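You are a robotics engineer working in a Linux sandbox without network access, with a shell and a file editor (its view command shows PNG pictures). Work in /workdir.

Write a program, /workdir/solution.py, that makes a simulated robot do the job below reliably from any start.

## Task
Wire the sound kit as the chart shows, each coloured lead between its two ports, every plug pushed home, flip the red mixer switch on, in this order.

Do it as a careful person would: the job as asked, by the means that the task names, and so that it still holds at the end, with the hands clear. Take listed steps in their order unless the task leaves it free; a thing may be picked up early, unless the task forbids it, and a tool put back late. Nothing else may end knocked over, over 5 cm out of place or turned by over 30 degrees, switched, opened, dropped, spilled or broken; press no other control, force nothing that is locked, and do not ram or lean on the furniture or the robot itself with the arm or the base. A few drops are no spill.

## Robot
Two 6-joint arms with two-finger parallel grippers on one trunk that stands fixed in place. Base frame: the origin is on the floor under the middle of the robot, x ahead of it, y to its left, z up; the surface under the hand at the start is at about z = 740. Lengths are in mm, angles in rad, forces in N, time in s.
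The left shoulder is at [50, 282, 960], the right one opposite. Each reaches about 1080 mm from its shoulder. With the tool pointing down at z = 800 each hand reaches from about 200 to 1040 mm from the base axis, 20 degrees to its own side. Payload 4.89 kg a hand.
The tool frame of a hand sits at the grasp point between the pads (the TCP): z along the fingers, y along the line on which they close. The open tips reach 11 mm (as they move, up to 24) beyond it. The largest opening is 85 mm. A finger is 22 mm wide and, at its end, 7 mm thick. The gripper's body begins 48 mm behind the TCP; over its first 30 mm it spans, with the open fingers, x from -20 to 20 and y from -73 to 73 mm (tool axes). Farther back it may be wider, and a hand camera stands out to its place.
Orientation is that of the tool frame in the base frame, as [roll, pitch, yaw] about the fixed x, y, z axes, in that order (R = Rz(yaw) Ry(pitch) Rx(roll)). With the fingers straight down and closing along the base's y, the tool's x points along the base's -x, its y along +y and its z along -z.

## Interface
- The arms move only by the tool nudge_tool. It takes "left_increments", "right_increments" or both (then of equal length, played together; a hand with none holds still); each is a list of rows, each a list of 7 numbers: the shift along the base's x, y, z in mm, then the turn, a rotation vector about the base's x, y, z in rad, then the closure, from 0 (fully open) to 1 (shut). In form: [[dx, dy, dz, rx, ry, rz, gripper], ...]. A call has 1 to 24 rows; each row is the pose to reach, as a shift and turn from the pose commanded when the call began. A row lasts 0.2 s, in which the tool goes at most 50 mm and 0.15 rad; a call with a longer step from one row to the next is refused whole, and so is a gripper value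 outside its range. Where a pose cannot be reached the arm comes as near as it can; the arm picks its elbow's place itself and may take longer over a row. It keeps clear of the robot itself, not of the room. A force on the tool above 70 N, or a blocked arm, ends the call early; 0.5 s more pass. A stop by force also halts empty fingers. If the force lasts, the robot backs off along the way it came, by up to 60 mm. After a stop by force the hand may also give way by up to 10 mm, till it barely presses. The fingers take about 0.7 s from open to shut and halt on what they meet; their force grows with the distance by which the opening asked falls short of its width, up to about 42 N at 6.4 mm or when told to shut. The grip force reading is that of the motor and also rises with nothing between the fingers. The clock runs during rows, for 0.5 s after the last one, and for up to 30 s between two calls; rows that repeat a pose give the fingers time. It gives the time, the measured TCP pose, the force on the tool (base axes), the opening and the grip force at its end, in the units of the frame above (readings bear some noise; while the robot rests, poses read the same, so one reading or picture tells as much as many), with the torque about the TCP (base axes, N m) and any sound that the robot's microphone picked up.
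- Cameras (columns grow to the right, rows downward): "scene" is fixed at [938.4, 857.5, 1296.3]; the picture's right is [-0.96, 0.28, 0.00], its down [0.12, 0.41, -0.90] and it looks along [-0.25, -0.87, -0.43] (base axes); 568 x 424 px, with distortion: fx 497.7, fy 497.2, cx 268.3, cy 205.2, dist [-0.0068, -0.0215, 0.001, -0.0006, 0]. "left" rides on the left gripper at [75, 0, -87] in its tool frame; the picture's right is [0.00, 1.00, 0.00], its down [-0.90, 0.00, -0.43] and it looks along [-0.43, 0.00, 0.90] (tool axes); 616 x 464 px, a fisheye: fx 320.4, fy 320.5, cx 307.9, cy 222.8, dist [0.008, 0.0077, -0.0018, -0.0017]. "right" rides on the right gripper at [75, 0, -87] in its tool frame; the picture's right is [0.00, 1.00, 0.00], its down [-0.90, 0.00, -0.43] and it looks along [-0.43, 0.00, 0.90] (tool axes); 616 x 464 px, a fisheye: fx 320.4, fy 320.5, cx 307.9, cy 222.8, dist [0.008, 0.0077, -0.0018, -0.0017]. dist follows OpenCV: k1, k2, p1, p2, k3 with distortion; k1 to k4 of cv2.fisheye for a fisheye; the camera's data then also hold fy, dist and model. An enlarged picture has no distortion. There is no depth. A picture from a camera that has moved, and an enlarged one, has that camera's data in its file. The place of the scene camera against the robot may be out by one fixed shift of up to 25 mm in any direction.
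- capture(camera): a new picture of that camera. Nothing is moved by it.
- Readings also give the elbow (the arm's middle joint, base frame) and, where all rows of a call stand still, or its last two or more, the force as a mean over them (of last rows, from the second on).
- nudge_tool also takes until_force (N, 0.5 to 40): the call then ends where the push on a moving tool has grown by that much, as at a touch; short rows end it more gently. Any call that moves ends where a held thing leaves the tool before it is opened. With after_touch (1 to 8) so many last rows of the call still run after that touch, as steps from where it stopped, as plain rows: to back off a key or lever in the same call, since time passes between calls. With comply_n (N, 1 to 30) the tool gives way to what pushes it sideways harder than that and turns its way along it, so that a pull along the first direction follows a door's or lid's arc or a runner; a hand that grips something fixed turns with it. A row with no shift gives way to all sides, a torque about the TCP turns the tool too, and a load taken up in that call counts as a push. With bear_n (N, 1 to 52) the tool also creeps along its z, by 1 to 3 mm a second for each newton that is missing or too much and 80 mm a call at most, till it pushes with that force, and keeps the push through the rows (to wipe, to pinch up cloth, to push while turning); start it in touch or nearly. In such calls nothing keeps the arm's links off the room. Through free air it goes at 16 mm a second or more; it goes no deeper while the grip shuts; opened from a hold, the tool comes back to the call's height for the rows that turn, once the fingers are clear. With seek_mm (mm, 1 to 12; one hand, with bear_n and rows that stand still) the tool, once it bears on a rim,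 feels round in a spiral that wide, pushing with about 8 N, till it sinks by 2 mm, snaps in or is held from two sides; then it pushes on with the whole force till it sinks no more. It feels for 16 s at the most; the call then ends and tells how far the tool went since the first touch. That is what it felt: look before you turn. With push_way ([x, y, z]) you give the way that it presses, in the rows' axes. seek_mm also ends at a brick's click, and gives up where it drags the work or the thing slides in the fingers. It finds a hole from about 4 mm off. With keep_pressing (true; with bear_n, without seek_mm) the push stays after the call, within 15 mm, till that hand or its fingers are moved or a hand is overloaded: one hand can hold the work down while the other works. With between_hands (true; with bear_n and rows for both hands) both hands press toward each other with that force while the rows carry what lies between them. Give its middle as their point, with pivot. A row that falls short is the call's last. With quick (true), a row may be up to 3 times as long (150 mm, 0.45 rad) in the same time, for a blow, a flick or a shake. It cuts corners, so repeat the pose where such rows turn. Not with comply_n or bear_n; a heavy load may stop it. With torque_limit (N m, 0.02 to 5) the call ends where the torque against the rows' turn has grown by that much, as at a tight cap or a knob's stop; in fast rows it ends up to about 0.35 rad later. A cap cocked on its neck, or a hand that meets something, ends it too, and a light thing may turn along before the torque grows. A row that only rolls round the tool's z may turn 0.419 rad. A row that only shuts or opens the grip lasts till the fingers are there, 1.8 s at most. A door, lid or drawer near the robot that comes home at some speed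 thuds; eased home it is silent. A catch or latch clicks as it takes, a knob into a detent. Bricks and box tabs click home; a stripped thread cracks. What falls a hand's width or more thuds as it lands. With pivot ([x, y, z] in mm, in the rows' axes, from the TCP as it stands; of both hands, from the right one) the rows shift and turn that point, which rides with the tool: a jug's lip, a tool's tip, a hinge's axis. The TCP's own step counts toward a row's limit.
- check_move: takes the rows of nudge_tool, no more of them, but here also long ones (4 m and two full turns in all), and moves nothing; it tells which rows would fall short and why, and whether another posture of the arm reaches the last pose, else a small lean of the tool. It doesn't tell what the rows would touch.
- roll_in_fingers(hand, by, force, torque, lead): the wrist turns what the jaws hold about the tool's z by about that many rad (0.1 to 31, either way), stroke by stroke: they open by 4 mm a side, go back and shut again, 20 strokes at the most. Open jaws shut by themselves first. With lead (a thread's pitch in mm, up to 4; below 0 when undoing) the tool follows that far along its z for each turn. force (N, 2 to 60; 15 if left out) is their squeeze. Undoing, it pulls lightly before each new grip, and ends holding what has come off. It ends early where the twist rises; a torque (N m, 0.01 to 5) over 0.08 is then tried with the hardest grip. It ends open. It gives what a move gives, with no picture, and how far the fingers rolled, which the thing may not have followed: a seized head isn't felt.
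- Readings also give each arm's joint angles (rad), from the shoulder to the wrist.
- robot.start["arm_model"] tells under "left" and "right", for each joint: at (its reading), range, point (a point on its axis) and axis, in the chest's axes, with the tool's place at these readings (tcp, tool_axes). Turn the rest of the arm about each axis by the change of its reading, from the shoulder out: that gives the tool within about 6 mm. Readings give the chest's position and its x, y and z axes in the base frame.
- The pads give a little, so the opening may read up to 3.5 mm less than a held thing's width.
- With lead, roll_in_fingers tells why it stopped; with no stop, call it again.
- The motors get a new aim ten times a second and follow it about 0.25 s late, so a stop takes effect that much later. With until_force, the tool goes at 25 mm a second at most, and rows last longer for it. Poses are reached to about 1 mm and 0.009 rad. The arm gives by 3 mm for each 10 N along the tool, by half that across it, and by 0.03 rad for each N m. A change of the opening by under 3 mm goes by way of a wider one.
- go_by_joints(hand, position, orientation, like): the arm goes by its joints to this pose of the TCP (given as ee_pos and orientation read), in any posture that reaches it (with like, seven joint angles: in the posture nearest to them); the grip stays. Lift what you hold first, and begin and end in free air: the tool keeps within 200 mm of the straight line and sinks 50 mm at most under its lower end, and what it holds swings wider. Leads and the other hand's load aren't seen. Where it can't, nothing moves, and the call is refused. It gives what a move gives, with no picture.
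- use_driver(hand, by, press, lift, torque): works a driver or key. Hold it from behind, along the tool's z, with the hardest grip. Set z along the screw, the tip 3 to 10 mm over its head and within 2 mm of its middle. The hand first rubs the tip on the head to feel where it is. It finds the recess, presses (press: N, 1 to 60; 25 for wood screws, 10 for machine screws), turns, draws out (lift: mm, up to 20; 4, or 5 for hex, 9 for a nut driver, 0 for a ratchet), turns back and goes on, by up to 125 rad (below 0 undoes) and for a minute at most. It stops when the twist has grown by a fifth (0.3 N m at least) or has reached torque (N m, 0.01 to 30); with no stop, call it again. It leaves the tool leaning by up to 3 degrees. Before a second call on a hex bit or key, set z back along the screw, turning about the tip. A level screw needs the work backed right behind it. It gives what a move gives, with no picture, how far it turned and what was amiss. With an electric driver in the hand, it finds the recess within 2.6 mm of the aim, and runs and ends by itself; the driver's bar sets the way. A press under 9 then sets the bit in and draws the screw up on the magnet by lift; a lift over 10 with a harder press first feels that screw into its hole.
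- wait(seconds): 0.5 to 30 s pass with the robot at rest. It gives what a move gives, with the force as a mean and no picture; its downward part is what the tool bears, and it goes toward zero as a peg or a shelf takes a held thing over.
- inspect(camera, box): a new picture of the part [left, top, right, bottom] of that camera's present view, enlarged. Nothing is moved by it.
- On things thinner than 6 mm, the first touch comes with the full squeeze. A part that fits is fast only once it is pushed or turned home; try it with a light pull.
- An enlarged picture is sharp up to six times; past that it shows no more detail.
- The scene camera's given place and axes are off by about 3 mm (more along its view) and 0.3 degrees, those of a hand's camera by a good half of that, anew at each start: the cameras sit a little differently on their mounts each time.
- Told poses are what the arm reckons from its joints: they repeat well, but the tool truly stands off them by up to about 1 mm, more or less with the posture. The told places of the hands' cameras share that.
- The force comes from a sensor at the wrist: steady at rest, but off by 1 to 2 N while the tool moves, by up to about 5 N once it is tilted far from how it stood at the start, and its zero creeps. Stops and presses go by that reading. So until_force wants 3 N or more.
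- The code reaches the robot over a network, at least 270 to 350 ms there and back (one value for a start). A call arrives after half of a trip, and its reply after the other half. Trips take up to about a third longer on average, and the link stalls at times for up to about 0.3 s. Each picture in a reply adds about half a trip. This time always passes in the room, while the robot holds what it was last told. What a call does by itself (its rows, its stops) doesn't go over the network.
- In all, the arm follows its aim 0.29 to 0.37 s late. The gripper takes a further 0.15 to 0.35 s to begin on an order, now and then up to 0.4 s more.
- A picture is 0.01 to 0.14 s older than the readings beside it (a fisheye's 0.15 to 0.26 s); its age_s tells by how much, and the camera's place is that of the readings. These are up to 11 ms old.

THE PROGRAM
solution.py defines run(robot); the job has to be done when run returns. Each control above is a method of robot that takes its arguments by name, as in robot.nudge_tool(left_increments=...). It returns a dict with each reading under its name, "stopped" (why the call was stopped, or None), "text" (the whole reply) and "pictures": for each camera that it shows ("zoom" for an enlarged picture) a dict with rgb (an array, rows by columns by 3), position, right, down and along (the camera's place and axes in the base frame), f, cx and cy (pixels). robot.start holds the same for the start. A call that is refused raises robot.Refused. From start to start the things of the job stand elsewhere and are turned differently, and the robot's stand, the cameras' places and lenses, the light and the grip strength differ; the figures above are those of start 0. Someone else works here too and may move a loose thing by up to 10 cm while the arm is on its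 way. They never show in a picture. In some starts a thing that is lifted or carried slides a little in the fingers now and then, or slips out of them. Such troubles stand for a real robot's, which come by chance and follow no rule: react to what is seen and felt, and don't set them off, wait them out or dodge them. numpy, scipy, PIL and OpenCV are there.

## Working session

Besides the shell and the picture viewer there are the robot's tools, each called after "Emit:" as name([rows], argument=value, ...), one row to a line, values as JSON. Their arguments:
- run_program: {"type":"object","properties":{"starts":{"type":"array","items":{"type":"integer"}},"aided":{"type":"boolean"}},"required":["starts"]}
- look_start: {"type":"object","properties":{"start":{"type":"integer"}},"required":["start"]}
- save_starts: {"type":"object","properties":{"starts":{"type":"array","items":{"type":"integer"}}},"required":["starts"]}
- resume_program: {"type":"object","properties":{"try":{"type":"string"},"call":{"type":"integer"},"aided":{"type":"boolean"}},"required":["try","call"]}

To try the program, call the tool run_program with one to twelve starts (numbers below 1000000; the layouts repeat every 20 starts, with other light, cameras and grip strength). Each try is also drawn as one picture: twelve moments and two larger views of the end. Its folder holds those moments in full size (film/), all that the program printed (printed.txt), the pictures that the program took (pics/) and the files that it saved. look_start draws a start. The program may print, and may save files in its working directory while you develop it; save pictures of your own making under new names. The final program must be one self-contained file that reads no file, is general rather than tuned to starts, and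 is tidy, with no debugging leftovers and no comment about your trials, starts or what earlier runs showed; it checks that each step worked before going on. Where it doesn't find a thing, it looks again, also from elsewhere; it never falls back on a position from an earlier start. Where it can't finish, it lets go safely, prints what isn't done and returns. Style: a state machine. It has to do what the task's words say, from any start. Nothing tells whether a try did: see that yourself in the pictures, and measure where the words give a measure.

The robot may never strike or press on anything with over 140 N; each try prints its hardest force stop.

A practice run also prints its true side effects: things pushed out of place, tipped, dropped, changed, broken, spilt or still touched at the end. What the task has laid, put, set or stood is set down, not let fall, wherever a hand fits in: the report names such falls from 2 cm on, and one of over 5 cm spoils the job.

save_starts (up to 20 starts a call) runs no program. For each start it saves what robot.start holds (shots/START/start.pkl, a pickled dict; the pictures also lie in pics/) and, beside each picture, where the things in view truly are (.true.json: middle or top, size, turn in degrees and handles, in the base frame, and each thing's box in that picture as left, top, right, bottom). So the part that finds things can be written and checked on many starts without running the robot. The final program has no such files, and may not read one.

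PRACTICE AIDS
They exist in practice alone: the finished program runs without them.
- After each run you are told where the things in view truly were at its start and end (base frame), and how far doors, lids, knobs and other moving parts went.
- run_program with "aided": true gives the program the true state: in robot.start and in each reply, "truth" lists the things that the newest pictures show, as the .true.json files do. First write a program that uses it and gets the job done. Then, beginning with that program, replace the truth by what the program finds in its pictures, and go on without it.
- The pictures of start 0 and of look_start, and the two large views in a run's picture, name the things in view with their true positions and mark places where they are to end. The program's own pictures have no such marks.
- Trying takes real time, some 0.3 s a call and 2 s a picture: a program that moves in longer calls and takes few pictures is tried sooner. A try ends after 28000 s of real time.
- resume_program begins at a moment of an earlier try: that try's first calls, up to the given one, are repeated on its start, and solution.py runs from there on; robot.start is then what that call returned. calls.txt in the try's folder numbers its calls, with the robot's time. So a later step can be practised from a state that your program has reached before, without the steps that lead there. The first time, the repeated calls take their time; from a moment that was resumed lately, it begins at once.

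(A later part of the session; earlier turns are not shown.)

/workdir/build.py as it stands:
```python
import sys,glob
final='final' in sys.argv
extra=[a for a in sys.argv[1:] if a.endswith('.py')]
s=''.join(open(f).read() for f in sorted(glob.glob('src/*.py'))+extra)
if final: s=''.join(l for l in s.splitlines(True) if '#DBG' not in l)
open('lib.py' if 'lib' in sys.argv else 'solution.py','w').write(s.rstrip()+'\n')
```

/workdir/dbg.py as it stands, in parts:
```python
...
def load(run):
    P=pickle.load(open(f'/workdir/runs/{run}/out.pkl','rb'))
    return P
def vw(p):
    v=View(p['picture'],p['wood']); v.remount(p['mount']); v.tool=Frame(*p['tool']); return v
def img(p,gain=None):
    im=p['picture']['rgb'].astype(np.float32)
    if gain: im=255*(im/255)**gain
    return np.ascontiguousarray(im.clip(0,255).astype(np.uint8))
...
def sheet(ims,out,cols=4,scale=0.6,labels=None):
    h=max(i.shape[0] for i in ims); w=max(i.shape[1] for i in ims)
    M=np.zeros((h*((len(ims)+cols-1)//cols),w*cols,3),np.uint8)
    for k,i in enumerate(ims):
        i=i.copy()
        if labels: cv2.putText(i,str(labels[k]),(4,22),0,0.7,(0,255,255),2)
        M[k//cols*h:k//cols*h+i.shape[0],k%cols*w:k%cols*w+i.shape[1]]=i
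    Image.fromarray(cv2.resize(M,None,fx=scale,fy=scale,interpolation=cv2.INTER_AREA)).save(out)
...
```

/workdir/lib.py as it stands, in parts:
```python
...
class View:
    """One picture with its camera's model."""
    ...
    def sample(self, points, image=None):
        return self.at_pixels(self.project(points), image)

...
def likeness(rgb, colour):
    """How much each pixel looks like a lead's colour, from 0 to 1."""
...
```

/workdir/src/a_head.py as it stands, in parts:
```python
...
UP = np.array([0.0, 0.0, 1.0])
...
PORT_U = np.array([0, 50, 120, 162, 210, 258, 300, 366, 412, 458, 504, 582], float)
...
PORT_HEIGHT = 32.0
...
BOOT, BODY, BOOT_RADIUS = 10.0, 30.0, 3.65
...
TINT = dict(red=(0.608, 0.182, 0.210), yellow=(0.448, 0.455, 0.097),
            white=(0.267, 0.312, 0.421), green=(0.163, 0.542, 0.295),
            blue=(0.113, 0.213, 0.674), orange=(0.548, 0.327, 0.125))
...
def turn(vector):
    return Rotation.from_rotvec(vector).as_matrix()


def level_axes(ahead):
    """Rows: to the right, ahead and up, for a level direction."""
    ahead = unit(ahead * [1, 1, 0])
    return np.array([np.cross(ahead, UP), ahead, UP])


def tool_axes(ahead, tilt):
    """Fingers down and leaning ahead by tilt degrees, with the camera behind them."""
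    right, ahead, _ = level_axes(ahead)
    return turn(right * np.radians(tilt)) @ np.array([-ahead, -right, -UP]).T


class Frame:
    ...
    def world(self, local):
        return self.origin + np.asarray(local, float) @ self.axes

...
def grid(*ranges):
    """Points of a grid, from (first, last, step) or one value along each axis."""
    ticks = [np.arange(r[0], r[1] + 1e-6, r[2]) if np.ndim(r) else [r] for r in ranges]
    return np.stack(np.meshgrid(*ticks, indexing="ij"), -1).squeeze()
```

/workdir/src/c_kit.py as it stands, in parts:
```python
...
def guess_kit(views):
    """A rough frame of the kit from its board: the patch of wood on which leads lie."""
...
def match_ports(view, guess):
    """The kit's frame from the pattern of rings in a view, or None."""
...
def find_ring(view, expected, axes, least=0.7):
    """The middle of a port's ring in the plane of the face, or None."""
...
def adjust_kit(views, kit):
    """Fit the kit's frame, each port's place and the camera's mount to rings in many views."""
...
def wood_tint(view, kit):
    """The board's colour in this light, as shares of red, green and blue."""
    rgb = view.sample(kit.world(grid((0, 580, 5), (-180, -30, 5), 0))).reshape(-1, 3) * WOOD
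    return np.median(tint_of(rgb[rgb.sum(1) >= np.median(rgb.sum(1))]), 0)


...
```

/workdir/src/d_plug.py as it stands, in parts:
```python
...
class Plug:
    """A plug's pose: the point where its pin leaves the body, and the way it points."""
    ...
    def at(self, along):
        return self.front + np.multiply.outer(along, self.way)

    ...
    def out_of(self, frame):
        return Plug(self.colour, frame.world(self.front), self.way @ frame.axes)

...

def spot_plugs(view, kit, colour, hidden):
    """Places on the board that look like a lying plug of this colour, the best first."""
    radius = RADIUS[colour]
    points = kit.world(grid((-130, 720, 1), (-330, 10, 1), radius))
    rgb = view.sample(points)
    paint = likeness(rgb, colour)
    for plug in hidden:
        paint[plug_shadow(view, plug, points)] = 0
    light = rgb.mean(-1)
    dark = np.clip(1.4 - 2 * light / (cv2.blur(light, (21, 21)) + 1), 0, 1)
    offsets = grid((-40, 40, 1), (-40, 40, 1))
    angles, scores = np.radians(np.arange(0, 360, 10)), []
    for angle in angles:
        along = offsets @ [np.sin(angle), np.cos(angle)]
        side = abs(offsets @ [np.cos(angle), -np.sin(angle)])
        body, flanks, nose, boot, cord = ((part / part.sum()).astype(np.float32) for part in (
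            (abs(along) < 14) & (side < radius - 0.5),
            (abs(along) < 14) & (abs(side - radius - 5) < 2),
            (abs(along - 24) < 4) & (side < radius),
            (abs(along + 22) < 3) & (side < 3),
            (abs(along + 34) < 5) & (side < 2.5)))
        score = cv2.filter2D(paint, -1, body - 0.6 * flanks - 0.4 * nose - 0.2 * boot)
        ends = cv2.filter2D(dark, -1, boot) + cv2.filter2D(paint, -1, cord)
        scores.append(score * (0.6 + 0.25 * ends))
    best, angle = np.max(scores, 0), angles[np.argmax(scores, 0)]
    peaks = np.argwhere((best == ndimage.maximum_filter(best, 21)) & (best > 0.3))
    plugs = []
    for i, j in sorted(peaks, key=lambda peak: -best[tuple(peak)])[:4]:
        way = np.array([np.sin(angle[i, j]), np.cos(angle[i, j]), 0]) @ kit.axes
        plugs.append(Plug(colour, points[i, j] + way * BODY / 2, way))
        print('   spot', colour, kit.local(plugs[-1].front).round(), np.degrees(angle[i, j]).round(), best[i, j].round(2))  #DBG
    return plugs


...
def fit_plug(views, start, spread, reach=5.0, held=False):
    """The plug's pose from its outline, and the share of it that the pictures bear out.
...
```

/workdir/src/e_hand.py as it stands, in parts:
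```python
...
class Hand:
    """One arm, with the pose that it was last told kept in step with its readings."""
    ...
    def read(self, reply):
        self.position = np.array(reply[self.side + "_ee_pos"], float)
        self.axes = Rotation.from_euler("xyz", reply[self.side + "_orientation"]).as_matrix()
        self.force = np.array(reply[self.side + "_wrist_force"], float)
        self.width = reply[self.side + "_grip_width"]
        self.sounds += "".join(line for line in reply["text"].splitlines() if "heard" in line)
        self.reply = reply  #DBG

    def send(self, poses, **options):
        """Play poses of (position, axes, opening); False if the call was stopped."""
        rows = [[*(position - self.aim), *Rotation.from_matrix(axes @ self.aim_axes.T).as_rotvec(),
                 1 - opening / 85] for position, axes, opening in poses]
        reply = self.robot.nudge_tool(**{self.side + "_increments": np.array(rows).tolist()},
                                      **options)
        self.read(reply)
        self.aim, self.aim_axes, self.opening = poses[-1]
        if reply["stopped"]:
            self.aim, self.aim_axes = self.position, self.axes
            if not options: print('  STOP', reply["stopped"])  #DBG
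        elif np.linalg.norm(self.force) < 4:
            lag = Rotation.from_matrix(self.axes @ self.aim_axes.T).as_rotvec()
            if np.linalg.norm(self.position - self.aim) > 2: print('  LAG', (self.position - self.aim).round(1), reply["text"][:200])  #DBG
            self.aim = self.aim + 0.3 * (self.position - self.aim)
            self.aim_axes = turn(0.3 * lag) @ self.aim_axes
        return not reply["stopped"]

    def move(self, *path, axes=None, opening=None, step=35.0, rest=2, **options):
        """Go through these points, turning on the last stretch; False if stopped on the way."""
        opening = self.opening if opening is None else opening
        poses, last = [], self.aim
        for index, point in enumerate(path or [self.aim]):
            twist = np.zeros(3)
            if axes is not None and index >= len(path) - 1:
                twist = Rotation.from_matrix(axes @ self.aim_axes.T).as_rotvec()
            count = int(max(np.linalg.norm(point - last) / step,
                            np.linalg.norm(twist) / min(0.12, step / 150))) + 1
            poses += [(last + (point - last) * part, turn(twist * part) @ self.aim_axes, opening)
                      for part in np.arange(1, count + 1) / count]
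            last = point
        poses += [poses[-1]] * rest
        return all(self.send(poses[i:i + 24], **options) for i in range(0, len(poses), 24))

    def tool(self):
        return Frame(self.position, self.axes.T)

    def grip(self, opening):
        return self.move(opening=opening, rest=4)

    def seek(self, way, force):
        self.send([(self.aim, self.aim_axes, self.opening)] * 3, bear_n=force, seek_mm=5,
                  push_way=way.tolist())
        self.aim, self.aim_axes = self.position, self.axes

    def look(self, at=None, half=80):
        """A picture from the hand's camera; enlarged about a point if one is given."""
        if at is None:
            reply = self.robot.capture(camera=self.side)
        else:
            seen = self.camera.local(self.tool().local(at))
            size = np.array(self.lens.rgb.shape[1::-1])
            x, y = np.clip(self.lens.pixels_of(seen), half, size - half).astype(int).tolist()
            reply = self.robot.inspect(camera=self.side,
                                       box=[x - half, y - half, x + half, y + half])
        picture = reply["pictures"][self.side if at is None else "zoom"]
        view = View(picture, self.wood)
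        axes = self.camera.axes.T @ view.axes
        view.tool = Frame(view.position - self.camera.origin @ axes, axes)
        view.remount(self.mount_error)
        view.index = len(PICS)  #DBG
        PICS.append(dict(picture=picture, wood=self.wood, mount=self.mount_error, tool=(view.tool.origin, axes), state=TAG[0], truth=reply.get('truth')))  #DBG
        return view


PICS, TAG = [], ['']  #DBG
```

View /workdir/tmp/m.png

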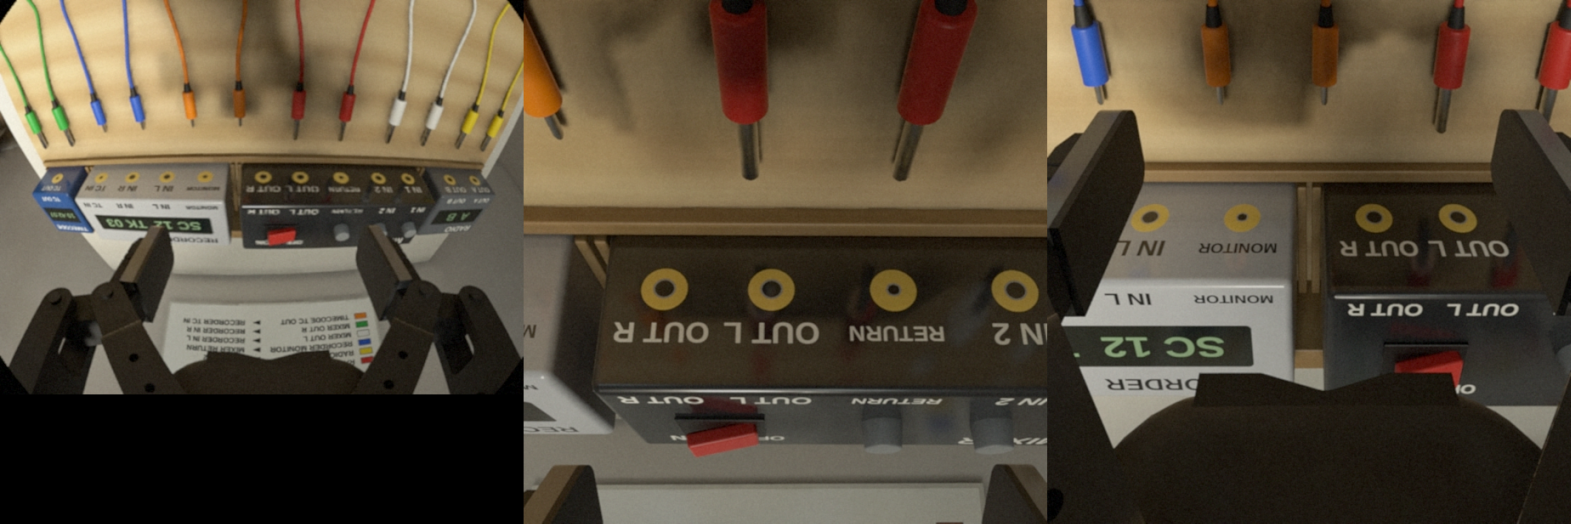

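```bash
cd /workdir && df -h . | tail -1 && cat >> src/c_kit.py <<'E'
def find_rocker(views, kit):
    """The middle of the mixer's red rocker and how it rises to the right, or None."""
    local = grid((100, 330, 1.2), (10, 90, 1.2), (68, 105, 1.2))
    seen = [view.sample(kit.world(local)) for view in views]
    red = [likeness(rgb, "red") * rgb[..., 0] for rgb in seen]
    solid = np.all([paint > max(0.4 * np.percentile(paint, 99.5), 15) for paint in red], 0)
    blobs, count = ndimage.label(solid)
    if not count:
        return None
    points = local[blobs == 1 + np.bincount(blobs[solid] - 1).argmax()]
    print('  rocker', len(points), points.mean(0).round(1), points.min(0).round(1), points.max(0).round(1), np.polyfit(points[:, 0], points[:, 2], 1)[0].round(3))  #DBG
    if not 20 < np.ptp(points[:, 0]) < 45:
        return None
    return kit.world(points.mean(0)), np.polyfit(points[:, 0], points[:, 2], 1)[0]


E
python3 - <<'E'
s=open('src/d_plug.py').read()
s=s.replace("grid((-130, 720, 1), (-330, 10, 1), radius)","grid((-150, 740, 1.5), (-380, 0, 1.5), radius)")
s=s.replace("cv2.blur(light, (21, 21))","cv2.blur(light, (15, 15))")
s=s.replace("grid((-40, 40, 1), (-40, 40, 1))","grid((-39, 39, 1.5), (-39, 39, 1.5))")
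s=s.replace("ndimage.maximum_filter(best, 21)) & (best > 0.3))","ndimage.maximum_filter(best, 15)) & (best > 0.3))")
s=s.replace('''    """Places on the board that look like a lying plug of this colour, the best first."""''','''    """What looks like a lying plug of this colour, as (score, plug), the best first."""''')
s=s.replace('''        plugs.append(Plug(colour, points[i, j] + way * BODY / 2, way))
        print('   spot', colour, kit.local(plugs[-1].front).round(),''','''        plugs.append((best[i, j], Plug(colour, points[i, j] + way * BODY / 2, way)))
        print('   spot', colour, kit.local(plugs[-1][1].front).round(),''')
s=s.replace('''def spot_plugs(''','''def lead_place(view, kit, colour):
    """About where along the row a lead lies."""
    local = grid((-40, 640, 2), (-190, -30, 2), 4)
    paint = likeness(view.sample(kit.world(local)), colour)
    cord = np.maximum(paint - ndimage.grey_opening(paint, 11), 0).sum(1)
    return local[ndimage.gaussian_filter1d(cord, 20, mode="constant").argmax(), 0, 0]


def spot_plugs(''')
open('src/d_plug.py','w').write(s)

s=open('src/e_hand.py').read()
a=s.index('    def move('); b=s.index('    def tool(')
s=s[:a]+'''    def move(self, *path, axes=None, opening=None, step=35.0, rest=2, **options):
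        """Go through points, or pairs of point and axes; False if stopped on the way."""
        opening = self.opening if opening is None else opening
        poses, last, last_axes = [], self.aim, self.aim_axes
        for goal in path or [self.aim]:
            point, point_axes = goal if isinstance(goal, tuple) else (goal, last_axes)
            twist = Rotation.from_matrix(point_axes @ last_axes.T).as_rotvec()
            count = int(max(np.linalg.norm(point - last) / step,
                            np.linalg.norm(twist) / min(0.14, step / 150))) + 1
            poses += [(last + (point - last) * part, turn(twist * part) @ last_axes, opening)
                      for part in np.arange(1, count + 1) / count]
            last, last_axes = point, point_axes
        poses += [poses[-1]] * rest
        return all(self.send(poses[i:i + 24], **options) for i in range(0, len(poses), 24))

'''.replace("*path, axes=None, ","*path, ")+s[b:]
open('src/e_hand.py','w').write(s)
E
cat > src/f_job.py <<'E'
# ---------------------------------------------------------------- the job

TILT = 20.0                     # lean of the fingers, which keeps the gripper off the devices
GRIP_BACK, GRIP_HEIGHT = 26.0, 27.5     # the TCP behind a plug's front and over the board
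CARRY_HEIGHT, SAFE_HEIGHT = 54.0, 130.0
PARKED = np.array([330.0, -480.0, 1120.0])


def report(job, what, plug, view, share):  #DBG
    k = job.kit; w = k.axes @ plug.way  #DBG
    line = f'  {what} #{view.index} {plug.colour} {k.local(plug.front).round(1)} yaw {np.degrees(np.arctan2(w[0], w[1])):.1f} pitch {np.degrees(np.arcsin(w[2])):.1f} share {share:.2f}'  #DBG
    ts = [t for t in PICS[view.index]['truth'] or [] if t['name'] == plug.colour + ' plug']  #DBG
    if ts:  #DBG
        c = plug.at((plug.pin - 40) / 2); t = min(ts, key=lambda t: np.linalg.norm(t['centre'] - c))  #DBG
        line += f" | err {(k.axes @ (c - t['centre'])).round(1)} tilt {t.get('tilt')}"  #DBG
    PICS[view.index].update(kit=(k.origin, k.axes), plug=(plug.colour, plug.front, plug.way), what=what)  #DBG
    print(line)  #DBG


class Job:
    """The state machine: each state does one step, checks it and gives the next state."""

    def __init__(self, robot):
        self.robot, self.hand = robot, Hand(robot, "left")
        self.kit = self.ports = self.wiring = self.order = None
        self.places, self.home, self.tries = {}, {}, collections.Counter()
        self.port = self.plug = self.held = None
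        self.switched_on = False

    def run(self):
        state = self.find_kit
        while state:
            TAG[0] = state.__name__; print(f'{self.hand.reply["clock"]:.0f}', TAG[0], self.port, len(PICS), CALLS[0])  #DBG
            state = state()

    # ------------------------------------------------------------ helpers

    def may_try(self, what, times):
        self.tries[what] += 1
        return self.tries[what] <= times

    def facing(self, yaw=0.0, tilt=TILT):
        return tool_axes(turn(UP * np.radians(yaw)) @ self.kit.axes[1], tilt)

    def height(self, point):
        return point[2] - self.kit.origin[2]

    def above(self, point, height):
        return np.array([*point[:2], self.kit.origin[2] + height])

    def travel(self, to, axes, opening=85.0, height=SAFE_HEIGHT):
        """Take the empty hand somewhere, over the top of everything."""
        hand = self.hand
        if self.height(hand.aim) < height - 35:
            hand.move(self.above(hand.aim, height), rest=0)
        path = [self.above(hand.aim, height)] if self.height(hand.aim) < height - 5 else []
        path += [(self.above(to, height), axes)] if self.height(to) < height - 5 else []
        return hand.move(*path, (to, axes), opening=opening, step=45, rest=3)

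    def grasp_pose(self, plug):
        point = plug.at(-GRIP_BACK)
        return self.above(point, max(GRIP_HEIGHT, self.height(point) + 17)), tool_axes(plug.way, TILT)

    def pose_for(self, front):
        """The tool's pose that puts the held plug's front there, pointing into the kit."""
        axes = self.facing(0, np.degrees(np.arcsin(self.held.way[2])))
        return front - axes @ self.held.front, axes

    # ------------------------------------------------------------ states

    def find_kit(self):
        hand = self.hand
        Hand(self.robot, "right").move(PARKED, step=45, rest=0)
        self.kit = guess_kit([View(p) for p in self.robot.start["pictures"].values()])
        self.travel(self.kit.world([291, -130, 200]), self.facing())
        view = hand.look()
        self.kit = match_ports(view, self.kit)
        hand.wood = wood_tint(view, self.kit)
        views = [hand.look()]
        for u, n, yaw, tilt in [(545, -90, -30, 20), (430, -90, 35, 20), (330, -110, 0, 0),
                                (250, -70, 0, 45), (140, -100, -30, 25), (25, -90, 25, 20)]:
            self.travel(self.kit.world([u + 72 * np.tan(np.radians(yaw)), n, SAFE_HEIGHT]),
                        self.facing(yaw, tilt))
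            views.append(hand.look(self.kit.world([u, 0, PORT_HEIGHT]), 130))
        hand.mount_error, self.kit, self.ports = adjust_kit(views, self.kit)
        self.places = {colour: lead_place(views[0], self.kit, colour) for colour in TINT}
        print('  places', self.places)  #DBG
        return self.read_chart

    def read_chart(self):
        self.travel(self.kit.world([290, -100, 300]), self.facing(0, 65))
        self.wiring = read_chart(self.hand.look(self.kit.world([290, 230, 130]), 170), self.kit)

        def turn_of(colour):
            """Each lead moves into room that those before it have left."""
            goal = np.mean([u for u, c in zip(PORT_U, self.wiring) if c == colour])
            return -goal if goal > self.places[colour] else goal

        self.order = sorted(TINT, key=turn_of)
        return self.choose_plug

    def choose_plug(self):
        left = [port for port in range(len(PORT_U)) if port not in self.home]
        if not left:
            return self.check_wiring
        colour = min((self.wiring[port] for port in left), key=self.order.index)
        ports = [port for port in left if self.wiring[port] == colour]
        if not self.may_try(colour, 8):
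            return self.finish
        place = np.clip(self.places[colour], 60, 540)
        self.travel(self.kit.world([place, -110, 170]), self.facing(0, 5))
        spots = spot_plugs(self.hand.look(), self.kit, colour, self.home.values())
        plugs = [plug for score, plug in spots[:len(ports)] if score > 0.7 * spots[0][0]]
        if not plugs:
            return self.choose_plug
        places = [self.kit.local(plug.front)[0] for plug in plugs]
        self.places[colour] = np.mean(places)
        if np.mean(PORT_U[ports]) > self.places[colour]:
            self.plug, self.port = plugs[np.argmax(places)], ports[-1]
        else:
            self.plug, self.port = plugs[np.argmin(places)], ports[0]
        return self.measure_plug

    def measure_plug(self):
        hand, plug = self.hand, self.plug
        point, axes = self.grasp_pose(plug)
        right, ahead, _ = level_axes(plug.way)
        views = []
        for side, forth, up in [(-40, -5, 75), (40, 25, 75), (0, 0, 55)]:
            self.travel(point + side * right + forth * ahead + up * UP, axes,
                        height=80 if views else SAFE_HEIGHT)
            views.append(hand.look(plug.at(-BODY / 2), 110))
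        self.plug, share = fit_plug(views, plug, [5, 5, 4, 0.2, 0.15])
        report(self, 'lying', self.plug, views[-1], share)  #DBG
        return self.grasp if share > 0.35 else self.choose_plug

    def grasp(self):
        hand, plug = self.hand, self.plug
        point, axes = self.grasp_pose(plug)
        hand.move((point + 45 * UP, axes), opening=2 * plug.radius + 13, rest=4)
        down = hand.move(point, step=5, until_force=8)
        print('  down', down, hand.force.round(1), (hand.position - point).round(1))  #DBG
        hand.grip(0)
        print('  grasp', hand.width, hand.force.round(1))  #DBG
        if abs(hand.width - 2 * plug.radius) > 1.2:
            hand.grip(2 * plug.radius + 13)
            return self.choose_plug
        held = plug.into(hand.tool())
        self.held = Plug(plug.colour, held.front * [1, 0, 1], held.way * [1, 0, 1])
        return self.carry

    def carry(self):
        hand, kit = self.hand, self.kit
        port, into = self.ports[self.port], kit.axes[1]
        point, axes = self.pose_for(self.above(port - 62 * into, CARRY_HEIGHT))
        hand.move(hand.aim + UP * (CARRY_HEIGHT - self.height(self.plug.front)), (point, axes),
                  point + (PORT_HEIGHT - CARRY_HEIGHT) * UP, step=20, rest=3)
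        print('  carried', hand.width, hand.force.round(1))  #DBG
        if hand.width < 2 * self.plug.radius - 3:
            return self.choose_plug
        return self.insert

    def insert(self):
        hand, kit = self.hand, self.kit
        port, into = self.ports[self.port], kit.axes[1]
        view = hand.look(self.held.out_of(hand.tool()).at(0), 85)
        plug, share = fit_plug([view], self.held.out_of(view.tool), [0.3, 1.5, 0.8, 0.01, 0.12],
                               3, held=True)
        report(self, 'held', plug, view, share)  #DBG
        print('  slid', (plug.into(view.tool).at(-20) - self.held.at(-20)).round(1), (plug.into(view.tool).way - self.held.way).round(3))  #DBG
        self.held = plug.into(view.tool)
        ring = find_ring(view, port, kit.axes, 0.5)
        print('  ring', None if ring is None else (kit.axes @ (ring - port)).round(1))  #DBG
        if ring is not None:
            port = ring
        point, axes = self.pose_for(port)
        hand.sounds = ""
        hand.move((point - (plug.pin + 5) * into, axes), step=15, rest=2)
        ok = hand.move(point - (plug.pin - 8) * into, step=1.0, until_force=7, rest=0)
        print('  entry', ok, (kit.axes @ (hand.position - point)).round(1), (kit.axes @ hand.force).round(1))  #DBG
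        if (hand.position - point) @ into < 3 - plug.pin:
            hand.seek(into, 15)
            print('  seek', (kit.axes @ (hand.position - point)).round(1), (kit.axes @ hand.force).round(1), hand.reply['stopped'])  #DBG
        if (hand.position - point) @ into > 5 - plug.pin:
            hand.move(hand.aim + into * ((point - hand.aim) @ into + 5), step=3, rest=2)
            for _ in range(7):
                push = -hand.force @ into
                print('  push', (kit.axes @ (hand.position - point)).round(1), (kit.axes @ hand.force).round(1), hand.sounds)  #DBG
                if push > (9 if "snap" in hand.sounds else 22):
                    break
                hand.move(hand.aim + 1.5 * into, rest=1)
        hand.move(hand.aim + into * ((hand.position - hand.aim) @ into + 1), rest=1)
        hand.grip(2 * plug.radius + 10)
        hand.move(hand.aim + 45 * UP - 10 * into, step=15, rest=3)
        view = hand.look(port - 15 * into, 70)
        plug, share = fit_plug([view], Plug(plug.colour, port, into), [1, 3, 0.2, 0.02, 0.01], 4)
        report(self, 'home', plug, view, share)  #DBG
        if share > 0.35:
            self.home[self.port] = plug
        return self.choose_plug

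    def check_wiring(self):
        kit = self.kit
        for ports in ([11, 10, 9], [8, 7, 6], [5, 4, 3], [2, 1, 0]):
            middle = self.ports[ports].mean(0)
            self.travel(middle + [0, -20, 100] @ kit.axes, self.facing())
            view = self.hand.look(middle - 15 * kit.axes[1], 150)
            for port in ports:
                plug, share = fit_plug([view], Plug(self.wiring[port], self.ports[port], kit.axes[1]),
                                       [1, 3, 0.2, 0.02, 0.01], 4)
                report(self, 'check', plug, view, share)  #DBG
        return self.switch_on

    def switch_on(self):
        hand, kit = self.hand, self.kit
        views = []
        for n, z, tilt in [(-70, SAFE_HEIGHT, 45), (40, 160, 15)]:
            self.travel(kit.world([260, n, z]), self.facing(0, tilt))
            views.append(hand.look(kit.world([260, 45, 85]), 110))
        rocker = find_rocker(views, kit)
        if rocker is None:
            return self.finish
        middle, slope = rocker
        self.switched_on = slope < -0.05
        if self.switched_on or not self.may_try("switch", 3):
            return self.finish
        point = middle + [15, 2, 26.3] @ kit.axes
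        hand.move((point + 25 * UP, self.facing()), opening=0, rest=6)
        hand.sounds = ""
        ok = hand.move(point - 6 * UP, step=1.5, until_force=10)
        print('  press', ok, (hand.position - point).round(1), hand.force.round(1), hand.sounds)  #DBG
        hand.move(point + 40 * UP)
        return self.switch_on

    def finish(self):
        self.travel(self.kit.world([290, -200, 300]), self.facing())
        return None


def run(robot):
    try:  #DBG
        Job(robot).run()
    finally:  #DBG
        pickle.dump(PICS, open('out.pkl', 'wb'))  #DBG
E
sed -i "s/^PICS, TAG = \[\], \[''\]  #DBG/PICS, TAG, CALLS = [], [''], [0]  #DBG/; s/^        self.read(reply)$/        self.read(reply)\n        CALLS[0] += 1  #DBG/; s/^        view.index = len(PICS)  #DBG/        view.index = len(PICS); CALLS[0] += 1  #DBG/; s/, reply\[\"text\"\]\[:200\])  #DBG/)  #DBG/" src/e_hand.py
python3 build.py lib; python3 build.py; cat > tmp/t8.py <<'E'
import sys; sys.path.insert(0,'.')
from dbg import *
import glob,time
for f in sorted(glob.glob('runs/006_start*/out.pkl')):
    d=pickle.load(open(f,'rb'))
    s=f.split('start')[1].split('/')[0]
    st=pickle.load(open(f'shots/{s}/start.pkl','rb'))
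    g=guess_kit([View(p) for p in st['pictures'].values()])
    v=View(d['out'][0][2]); k=match_ports(v,g)
    w=wood_tint(v,k); v=View(d['out'][0][2],w)
    print(s,{c:float(lead_place(v,k,c)) for c in TINT})
P=load('009_start0')
yaw=np.radians(-138.15); kit=Frame([998.6,169.6,748.5],level_axes(np.array([-np.sin(yaw),np.cos(yaw),0])))
for i,c in [(26,'white'),(62,'blue'),(50,'red'),(68,'green'),(14,'orange'),(38,'yellow')]:
    t=time.time(); spot_plugs(vw(P[i]),kit,c,[]); print(time.time()-t)
print(find_rocker([vw(P[3]),vw(P[0])],kit))
E
python3 tmp/t8.py
```

```text
/dev/vda        252G  2.1G   80G   3% /
0 {'red': 236.0, 'yellow': 12.0, 'white': 122.0, 'green': 582.0, 'blue': 468.0, 'orange': 348.0}
1 {'red': 238.0, 'yellow': 20.0, 'white': 122.0, 'green': 580.0, 'blue': 466.0, 'orange': 348.0}
14 {'red': 240.0, 'yellow': 20.0, 'white': 124.0, 'green': 580.0, 'blue': 466.0, 'orange': 348.0}
18 {'red': 238.0, 'yellow': 20.0, 'white': 122.0, 'green': 580.0, 'blue': 466.0, 'orange': 348.0}
2 {'red': 238.0, 'yellow': 20.0, 'white': 122.0, 'green': 580.0, 'blue': 466.0, 'orange': 348.0}
3 {'red': 238.0, 'yellow': 22.0, 'white': 122.0, 'green': 580.0, 'blue': 466.0, 'orange': 352.0}
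4 {'red': 240.0, 'yellow': 18.0, 'white': 124.0, 'green': 578.0, 'blue': 466.0, 'orange': 350.0}
5 {'red': 240.0, 'yellow': 22.0, 'white': 122.0, 'green': 580.0, 'blue': 466.0, 'orange': 352.0}
6 {'red': 240.0, 'yellow': 22.0, 'white': 122.0, 'green': 580.0, 'blue': 466.0, 'orange': 350.0}
7 {'red': 240.0, 'yellow': 18.0, 'white': 124.0, 'green': 578.0, 'blue': 466.0, 'orange': 350.0}
8 {'red': 240.0, 'yellow': 20.0, 'white': 124.0, 'green': 578.0, 'blue': 466.0, 'orange': 350.0}
9 {'red': 240.0, 'yellow': 20.0, 'white': 122.0, 'green': 580.0, 'blue': 466.0, 'orange': 350.0}
   spot white [124. -82.   7.] 290.0 0.96
   spot white [453. -17.   7.] 170.0 0.74
   spot white [ -46. -257.    7.] 180.0 0.68
   spot white [ -46. -256.    7.] 180.0 0.68
1.265434741973877
   spot blue [491. -75.   6.] 70.0 0.96
   spot blue [182. -51.   6.] 180.0 0.64
   spot blue [192.  -5.   6.] 100.0 0.57
   spot blue [407. -18.   6.] 180.0 0.55
1.6280958652496338
   spot red [263. -72.   7.] 60.0 1.01
   spot red [-43.  -3.   7.] 260.0 0.57
   spot red [-25. -52.   7.] 180.0 0.53
   spot red [ 199. -105.    7.] 250.0 0.4
1.2927227020263672
   spot green [549. -62.   7.] 0.0 0.88
   spot green [602. -62.   7.] 0.0 0.7
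1.1812269687652588
   spot orange [323. -66.   6.] 300.0 1.01
   spot orange [ 382. -108.    6.] 130.0 0.58
   spot orange [603. -57.   6.] 180.0 0.54
   spot orange [622.  -1.   6.] 80.0 0.47
1.1238305568695068
   spot yellow [-16. -64.   7.] 320.0 0.88
   spot yellow [185.   8.   7.] 50.0 0.46
   spot yellow [  34. -117.    7.] 130.0 0.44
   spot yellow [164. -51.   7.] 200.0 0.37
1.1616685390472412
  rocker 7586 [278.3  46.4  79.9] [262.   12.4  68. ] [293.2  80.8  94.4] 0.076
(array([822.29129562, -50.66041978, 828.39085157]), np.float64(0.07577099267471424))
```

Emit:
run_program(starts=[1,2,3,4,5,6], aided=true)

```text
start 1: the program crashed; ended at 32 s after 18 calls; force stops 0; side effects: none; picture: runs/010_start1/film.png
truly, at the start (base frame, mm): red lead middle [698.0, 126.0, 752.0]; red plug middle [796.0, 63.0, 756.0], turned -136.0 degrees; red plug middle [759.0, 27.0, 756.0], turned -136.0 degrees; yellow lead middle [858.0, 283.0, 752.0]; yellow plug middle [956.0, 220.0, 756.0], turned -136.0 degrees; yellow plug middle [919.0, 183.0, 756.0], turned -136.0 degrees; blue lead middle [538.0, -31.0, 752.0]; blue plug middle [630.0, -88.0, 755.0], turned -136.0 degrees; blue plug middle [593.0, -125.0, 755.0], turned -136.0 degrees; white lead middle [778.0, 204.0, 752.0]; white plug middle [876.0, 141.0, 756.0], turned -136.0 degrees; white plug middle [839.0, 105.0, 756.0], turned -136.0 degrees; green lead middle [458.0, -110.0, 752.0]; green plug middle [556.0, -172.0, 756.0], turned -136.0 degrees; green plug middle [519.0, -209.0, 756.0], turned -136.0 degrees; orange lead middle [618.0, 48.0, 752.0]
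truly, at the end (base frame, mm): red lead middle [698.0, 126.0, 752.0]; red plug middle [796.0, 63.0, 756.0], turned -136.0 degrees; red plug middle [759.0, 27.0, 756.0], turned -136.0 degrees; yellow lead middle [858.0, 283.0, 752.0]; yellow plug middle [956.0, 220.0, 756.0], turned -136.0 degrees; yellow plug middle [919.0, 183.0, 756.0], turned -136.0 degrees; blue lead middle [538.0, -31.0, 752.0]; blue plug middle [630.0, -88.0, 755.0], turned -136.0 degrees; blue plug middle [593.0, -125.0, 755.0], turned -136.0 degrees; white lead middle [778.0, 204.0, 752.0]; white plug middle [876.0, 141.0, 756.0], turned -136.0 degrees; white plug middle [839.0, 105.0, 756.0], turned -136.0 degrees; green lead middle [458.0, -110.0, 752.0]; green plug middle [556.0, -172.0, 756.0], turned -136.0 degrees; green plug middle [519.0, -209.0, 756.0], turned -136.0 degrees; orange lead middle [618.0, 48.0, 752.0]
0 find_kit None 0 0
  adjust 24 0.25 [-1.0468e+00 -2.9800e-02  1.5960e+00 -1.7000e-03  1.7000e-03  9.0000e-04]
  places {'red': np.float64(240.0), 'yellow': np.float64(20.0), 'white': np.float64(122.0), 'green': np.float64(580.0), 'blue': np.float64(466.0), 'orange': np.float64(350.0)}
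28 read_chart None 8 16
  chart Counter()
Traceback (most recent call last):
  File "solution.py", line 847, in run
    Job(robot).run()
    ~~~~~~~~~~~~~~^^
  File "solution.py", line 639, in run
    state = state()
  File "solution.py", line 704, in read_chart
    self.order = sorted(TINT, key=turn_of)
                 ~~~~~~^^^^^^^^^^^^^^^^^^^
  File "solution.py", line 701, in turn_of
    goal = np.mean([u for u, c in zip(PORT_U, self.wiring) if c == colour])
                                  ~~~^^^^^^^^^^^^^^^^^^^^^
TypeError: 'NoneType' object is not iterable

start 2: the program crashed; ended at 31 s after 18 calls; force stops 0; side effects: none; picture: runs/010_start2/film.png
truly, at the start (base frame, mm): red lead middle [676.0, 145.0, 752.0]; red plug middle [770.0, 77.0, 756.0], turned -139.0 degrees; red plug middle [731.0, 43.0, 756.0], turned -139.0 degrees; yellow lead middle [845.0, 293.0, 752.0]; yellow plug middle [939.0, 224.0, 756.0], turned -139.0 degrees; yellow plug middle [900.0, 190.0, 756.0], turned -139.0 degrees; blue lead middle [507.0, -2.0, 752.0]; blue plug middle [596.0, -65.0, 755.0], turned -139.0 degrees; blue plug middle [557.0, -99.0, 755.0], turned -139.0 degrees; white lead middle [761.0, 219.0, 752.0]; white plug middle [855.0, 150.0, 756.0], turned -139.0 degrees; white plug middle [816.0, 116.0, 756.0], turned -139.0 degrees; green lead middle [423.0, -76.0, 752.0]; green plug middle [517.0, -144.0, 756.0], turned -139.0 degrees; green plug middle [478.0, -178.0, 756.0], turned -139.0 degrees; orange lead middle [592.0, 72.0, 752.0]
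truly, at the end (base frame, mm): red lead middle [676.0, 145.0, 752.0]; red plug middle [770.0, 77.0, 756.0], turned -139.0 degrees; red plug middle [731.0, 43.0, 756.0], turned -139.0 degrees; yellow lead middle [845.0, 293.0, 752.0]; yellow plug middle [939.0, 224.0, 756.0], turned -139.0 degrees; yellow plug middle [900.0, 190.0, 756.0], turned -139.0 degrees; blue lead middle [507.0, -2.0, 752.0]; blue plug middle [596.0, -65.0, 755.0], turned -139.0 degrees; blue plug middle [557.0, -99.0, 755.0], turned -139.0 degrees; white lead middle [761.0, 219.0, 752.0]; white plug middle [855.0, 150.0, 756.0], turned -139.0 degrees; white plug middle [816.0, 116.0, 756.0], turned -139.0 degrees; green lead middle [423.0, -76.0, 752.0]; green plug middle [517.0, -144.0, 756.0], turned -139.0 degrees; green plug middle [478.0, -178.0, 756.0], turned -139.0 degrees; orange lead middle [592.0, 72.0, 752.0]
0 find_kit None 0 0
  adjust 23 0.19 [-2.8410e-01  1.0974e+00 -2.6750e-01  2.7000e-03  3.6000e-03  5.0000e-04]
  places {'red': np.float64(240.0), 'yellow': np.float64(24.0), 'white': np.float64(126.0), 'green': np.float64(578.0), 'blue': np.float64(468.0), 'orange': np.float64(352.0)}
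26 read_chart None 8 16
  chart Counter()
Traceback (most recent call last):
  File "solution.py", line 847, in run
    Job(robot).run()
    ~~~~~~~~~~~~~~^^
  File "solution.py", line 639, in run
    state = state()
  File "solution.py", line 704, in read_chart
    self.order = sorted(TINT, key=turn_of)
                 ~~~~~~^^^^^^^^^^^^^^^^^^^
  File "solution.py", line 701, in turn_of
    goal = np.mean([u for u, c in zip(PORT_U, self.wiring) if c == colour])
                                  ~~~^^^^^^^^^^^^^^^^^^^^^
TypeError: 'NoneType' object is not iterable

start 3: the program crashed; ended at 31 s after 18 calls; force stops 0; side effects: none; picture: runs/010_start3/film.png
truly, at the start (base frame, mm): red lead middle [722.0, 254.0, 752.0]; red plug middle [817.0, 186.0, 756.0], turned -138.0 degrees; red plug middle [778.0, 151.0, 756.0], turned -138.0 degrees; yellow lead middle [889.0, 402.0, 752.0]; yellow plug middle [984.0, 335.0, 756.0], turned -138.0 degrees; yellow plug middle [946.0, 300.0, 756.0], turned -138.0 degrees; blue lead middle [555.0, 105.0, 752.0]; blue plug middle [645.0, 43.0, 755.0], turned -138.0 degrees; blue plug middle [606.0, 8.0, 755.0], turned -138.0 degrees; white lead middle [806.0, 328.0, 752.0]; white plug middle [901.0, 260.0, 756.0], turned -138.0 degrees; white plug middle [862.0, 226.0, 756.0], turned -138.0 degrees; green lead middle [472.0, 30.0, 752.0]; green plug middle [566.0, -38.0, 756.0], turned -138.0 degrees; green plug middle [528.0, -72.0, 756.0], turned -138.0 degrees; orange lead middle [639.0, 179.0, 752.0]
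truly, at the end (base frame, mm): red lead middle [722.0, 254.0, 752.0]; red plug middle [817.0, 186.0, 756.0], turned -138.0 degrees; red plug middle [778.0, 151.0, 756.0], turned -138.0 degrees; yellow lead middle [889.0, 402.0, 752.0]; yellow plug middle [984.0, 335.0, 756.0], turned -138.0 degrees; yellow plug middle [946.0, 300.0, 756.0], turned -138.0 degrees; blue lead middle [555.0, 105.0, 752.0]; blue plug middle [645.0, 43.0, 755.0], turned -138.0 degrees; blue plug middle [606.0, 8.0, 755.0], turned -138.0 degrees; white lead middle [806.0, 328.0, 752.0]; white plug middle [901.0, 260.0, 756.0], turned -138.0 degrees; white plug middle [862.0, 226.0, 756.0], turned -138.0 degrees; green lead middle [472.0, 30.0, 752.0]; green plug middle [566.0, -38.0, 756.0], turned -138.0 degrees; green plug middle [528.0, -72.0, 756.0], turned -138.0 degrees; orange lead middle [639.0, 179.0, 752.0]
0 find_kit None 0 0
  adjust 23 0.21 [-8.1520e-01  5.4060e-01 -1.9846e+00  1.3000e-03  8.0000e-04  4.0000e-04]
  places {'red': np.float64(238.0), 'yellow': np.float64(24.0), 'white': np.float64(124.0), 'green': np.float64(578.0), 'blue': np.float64(464.0), 'orange': np.float64(350.0)}
26 read_chart None 8 16
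  chart Counter()
Traceback (most recent call last):
  File "solution.py", line 847, in run
    Job(robot).run()
    ~~~~~~~~~~~~~~^^
  File "solution.py", line 639, in run
    state = state()
  File "solution.py", line 704, in read_chart
    self.order = sorted(TINT, key=turn_of)
                 ~~~~~~^^^^^^^^^^^^^^^^^^^
  File "solution.py", line 701, in turn_of
    goal = np.mean([u for u, c in zip(PORT_U, self.wiring) if c == colour])
                                  ~~~^^^^^^^^^^^^^^^^^^^^^
TypeError: 'NoneType' object is not iterable

start 4: the program crashed; ended at 33 s after 18 calls; force stops 0; side effects: none; picture: runs/010_start4/film.png
truly, at the start (base frame, mm): red lead middle [677.0, 126.0, 752.0]; red plug middle [779.0, 70.0, 756.0], turned -132.0 degrees; red plug middle [745.0, 31.0, 756.0], turned -132.0 degrees; yellow lead middle [827.0, 293.0, 752.0]; yellow plug middle [929.0, 236.0, 756.0], turned -132.0 degrees; yellow plug middle [894.0, 198.0, 756.0], turned -132.0 degrees; blue lead middle [528.0, -40.0, 752.0]; blue plug middle [624.0, -92.0, 755.0], turned -132.0 degrees; blue plug middle [589.0, -130.0, 755.0], turned -132.0 degrees; white lead middle [752.0, 209.0, 752.0]; white plug middle [854.0, 153.0, 756.0], turned -132.0 degrees; white plug middle [819.0, 114.0, 756.0], turned -132.0 degrees; green lead middle [453.0, -124.0, 752.0]; green plug middle [555.0, -181.0, 756.0], turned -132.0 degrees; green plug middle [520.0, -219.0, 756.0], turned -132.0 degrees; orange lead middle [603.0, 43.0, 752.0]
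truly, at the end (base frame, mm): red lead middle [677.0, 126.0, 752.0]; red plug middle [779.0, 70.0, 756.0], turned -132.0 degrees; red plug middle [745.0, 31.0, 756.0], turned -132.0 degrees; yellow lead middle [827.0, 293.0, 752.0]; yellow plug middle [929.0, 236.0, 756.0], turned -132.0 degrees; yellow plug middle [894.0, 198.0, 756.0], turned -132.0 degrees; blue lead middle [528.0, -40.0, 752.0]; blue plug middle [624.0, -92.0, 755.0], turned -132.0 degrees; blue plug middle [589.0, -130.0, 755.0], turned -132.0 degrees; white lead middle [752.0, 209.0, 752.0]; white plug middle [854.0, 153.0, 756.0], turned -132.0 degrees; white plug middle [819.0, 114.0, 756.0], turned -132.0 degrees; green lead middle [453.0, -124.0, 752.0]; green plug middle [555.0, -181.0, 756.0], turned -132.0 degrees; green plug middle [520.0, -219.0, 756.0], turned -132.0 degrees; orange lead middle [603.0, 43.0, 752.0]
0 find_kit None 0 0
  adjust 25 0.26 [-1.3885e+00  7.9500e-02 -2.2501e+00  4.0000e-04  1.4000e-03 -1.3000e-03]
  places {'red': np.float64(240.0), 'yellow': np.float64(22.0), 'white': np.float64(124.0), 'green': np.float64(576.0), 'blue': np.float64(464.0), 'orange': np.float64(348.0)}
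28 read_chart None 8 16
  chart Counter()
Traceback (most recent call last):
  File "solution.py", line 847, in run
    Job(robot).run()
    ~~~~~~~~~~~~~~^^
  File "solution.py", line 639, in run
    state = state()
  File "solution.py", line 704, in read_chart
    self.order = sorted(TINT, key=turn_of)
                 ~~~~~~^^^^^^^^^^^^^^^^^^^
  File "solution.py", line 701, in turn_of
    goal = np.mean([u for u, c in zip(PORT_U, self.wiring) if c == colour])
                                  ~~~^^^^^^^^^^^^^^^^^^^^^
TypeError: 'NoneType' object is not iterable

start 5: the program crashed; ended at 33 s after 18 calls; force stops 0; side effects: none; picture: runs/010_start5/film.png
truly, at the start (base frame, mm): red lead middle [648.0, 178.0, 752.0]; red plug middle [747.0, 116.0, 756.0], turned -134.0 degrees; red plug middle [711.0, 79.0, 756.0], turned -134.0 degrees; yellow lead middle [805.0, 338.0, 752.0]; yellow plug middle [904.0, 277.0, 756.0], turned -134.0 degrees; yellow plug middle [868.0, 240.0, 756.0], turned -134.0 degrees; blue lead middle [491.0, 17.0, 752.0]; blue plug middle [585.0, -38.0, 755.0], turned -134.0 degrees; blue plug middle [549.0, -75.0, 755.0], turned -134.0 degrees; white lead middle [727.0, 257.0, 752.0]; white plug middle [826.0, 197.0, 756.0], turned -134.0 degrees; white plug middle [789.0, 159.0, 756.0], turned -134.0 degrees; green lead middle [414.0, -63.0, 752.0]; green plug middle [513.0, -124.0, 756.0], turned -134.0 degrees; green plug middle [476.0, -161.0, 756.0], turned -134.0 degrees; orange lead middle [570.0, 97.0, 752.0]
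truly, at the end (base frame, mm): red lead middle [648.0, 178.0, 752.0]; red plug middle [747.0, 116.0, 756.0], turned -134.0 degrees; red plug middle [711.0, 79.0, 756.0], turned -134.0 degrees; yellow lead middle [805.0, 338.0, 752.0]; yellow plug middle [904.0, 277.0, 756.0], turned -134.0 degrees; yellow plug middle [868.0, 240.0, 756.0], turned -134.0 degrees; blue lead middle [491.0, 17.0, 752.0]; blue plug middle [585.0, -38.0, 755.0], turned -134.0 degrees; blue plug middle [549.0, -75.0, 755.0], turned -134.0 degrees; white lead middle [727.0, 257.0, 752.0]; white plug middle [826.0, 197.0, 756.0], turned -134.0 degrees; white plug middle [789.0, 159.0, 756.0], turned -134.0 degrees; green lead middle [414.0, -63.0, 752.0]; green plug middle [513.0, -124.0, 756.0], turned -134.0 degrees; green plug middle [476.0, -161.0, 756.0], turned -134.0 degrees; orange lead middle [570.0, 97.0, 752.0]
0 find_kit None 0 0
  adjust 24 0.42 [ 7.276e-01  7.145e-01 -6.128e-01 -2.000e-04  2.000e-04 -5.800e-03]
  places {'red': np.float64(238.0), 'yellow': np.float64(18.0), 'white': np.float64(124.0), 'green': np.float64(576.0), 'blue': np.float64(466.0), 'orange': np.float64(348.0)}
28 read_chart None 8 16
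  chart Counter()
Traceback (most recent call last):
  File "solution.py", line 847, in run
    Job(robot).run()
    ~~~~~~~~~~~~~~^^
  File "solution.py", line 639, in run
    state = state()
  File "solution.py", line 704, in read_chart
    self.order = sorted(TINT, key=turn_of)
                 ~~~~~~^^^^^^^^^^^^^^^^^^^
  File "solution.py", line 701, in turn_of
    goal = np.mean([u for u, c in zip(PORT_U, self.wiring) if c == colour])
                                  ~~~^^^^^^^^^^^^^^^^^^^^^
TypeError: 'NoneType' object is not iterable

start 6: the program crashed; ended at 33 s after 18 calls; force stops 0; side effects: none; picture: runs/010_start6/film.png
truly, at the start (base frame, mm): red lead middle [689.0, 124.0, 752.0]; red plug middle [788.0, 63.0, 756.0], turned -134.0 degrees; red plug middle [752.0, 26.0, 756.0], turned -134.0 degrees; yellow lead middle [845.0, 285.0, 752.0]; yellow plug middle [944.0, 224.0, 756.0], turned -134.0 degrees; yellow plug middle [908.0, 187.0, 756.0], turned -134.0 degrees; blue lead middle [532.0, -36.0, 752.0]; blue plug middle [626.0, -91.0, 755.0], turned -134.0 degrees; blue plug middle [590.0, -129.0, 755.0], turned -134.0 degrees; white lead middle [767.0, 204.0, 752.0]; white plug middle [866.0, 144.0, 756.0], turned -134.0 degrees; white plug middle [830.0, 106.0, 756.0], turned -134.0 degrees; green lead middle [454.0, -117.0, 752.0]; green plug middle [553.0, -177.0, 756.0], turned -134.0 degrees; green plug middle [517.0, -214.0, 756.0], turned -134.0 degrees; orange lead middle [610.0, 44.0, 752.0]
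truly, at the end (base frame, mm): red lead middle [689.0, 124.0, 752.0]; red plug middle [788.0, 63.0, 756.0], turned -134.0 degrees; red plug middle [752.0, 26.0, 756.0], turned -134.0 degrees; yellow lead middle [845.0, 285.0, 752.0]; yellow plug middle [944.0, 224.0, 756.0], turned -134.0 degrees; yellow plug middle [908.0, 187.0, 756.0], turned -134.0 degrees; blue lead middle [532.0, -36.0, 752.0]; blue plug middle [626.0, -91.0, 755.0], turned -134.0 degrees; blue plug middle [590.0, -129.0, 755.0], turned -134.0 degrees; white lead middle [767.0, 204.0, 752.0]; white plug middle [866.0, 144.0, 756.0], turned -134.0 degrees; white plug middle [830.0, 106.0, 756.0], turned -134.0 degrees; green lead middle [454.0, -117.0, 752.0]; green plug middle [553.0, -177.0, 756.0], turned -134.0 degrees; green plug middle [517.0, -214.0, 756.0], turned -134.0 degrees; orange lead middle [610.0, 44.0, 752.0]
0 find_kit None 0 0
  adjust 23 0.26 [ 2.589e-01 -1.853e-01 -8.231e-01 -3.000e-03  7.000e-04 -6.000e-04]
  places {'red': np.float64(238.0), 'yellow': np.float64(16.0), 'white': np.float64(124.0), 'green': np.float64(580.0), 'blue': np.float64(466.0), 'orange': np.float64(350.0)}
28 read_chart None 8 16
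  chart Counter()
Traceback (most recent call last):
  File "solution.py", line 847, in run
    Job(robot).run()
    ~~~~~~~~~~~~~~^^
  File "solution.py", line 639, in run
    state = state()
  File "solution.py", line 704, in read_chart
    self.order = sorted(TINT, key=turn_of)
                 ~~~~~~^^^^^^^^^^^^^^^^^^^
  File "solution.py", line 701, in turn_of
    goal = np.mean([u for u, c in zip(PORT_U, self.wiring) if c == colour])
                                  ~~~^^^^^^^^^^^^^^^^^^^^^
TypeError: 'NoneType' object is not iterable
```

```bash
cd /workdir && cat > tmp/t9.py <<'E'
import sys; sys.path.insert(0,'.')
from dbg import *
ims=[]
for s in (1,3):
    P=load(f'010_start{s}'); p=P[-1]; v=vw(p)
    ims.append(img(p))
    o=np.zeros_like(ims[-1])
    for c,col in dict(red=(255,0,0),yellow=(255,255,0),green=(0,255,0),blue=(0,80,255),orange=(255,128,0)).items():
        o[likeness(v.rgb,c)>0.4]=col
    ims.append(o)
sheet(ims,'tmp/m.png',4,0.65)
E
python3 tmp/t9.py
```

```text
(no output)
```

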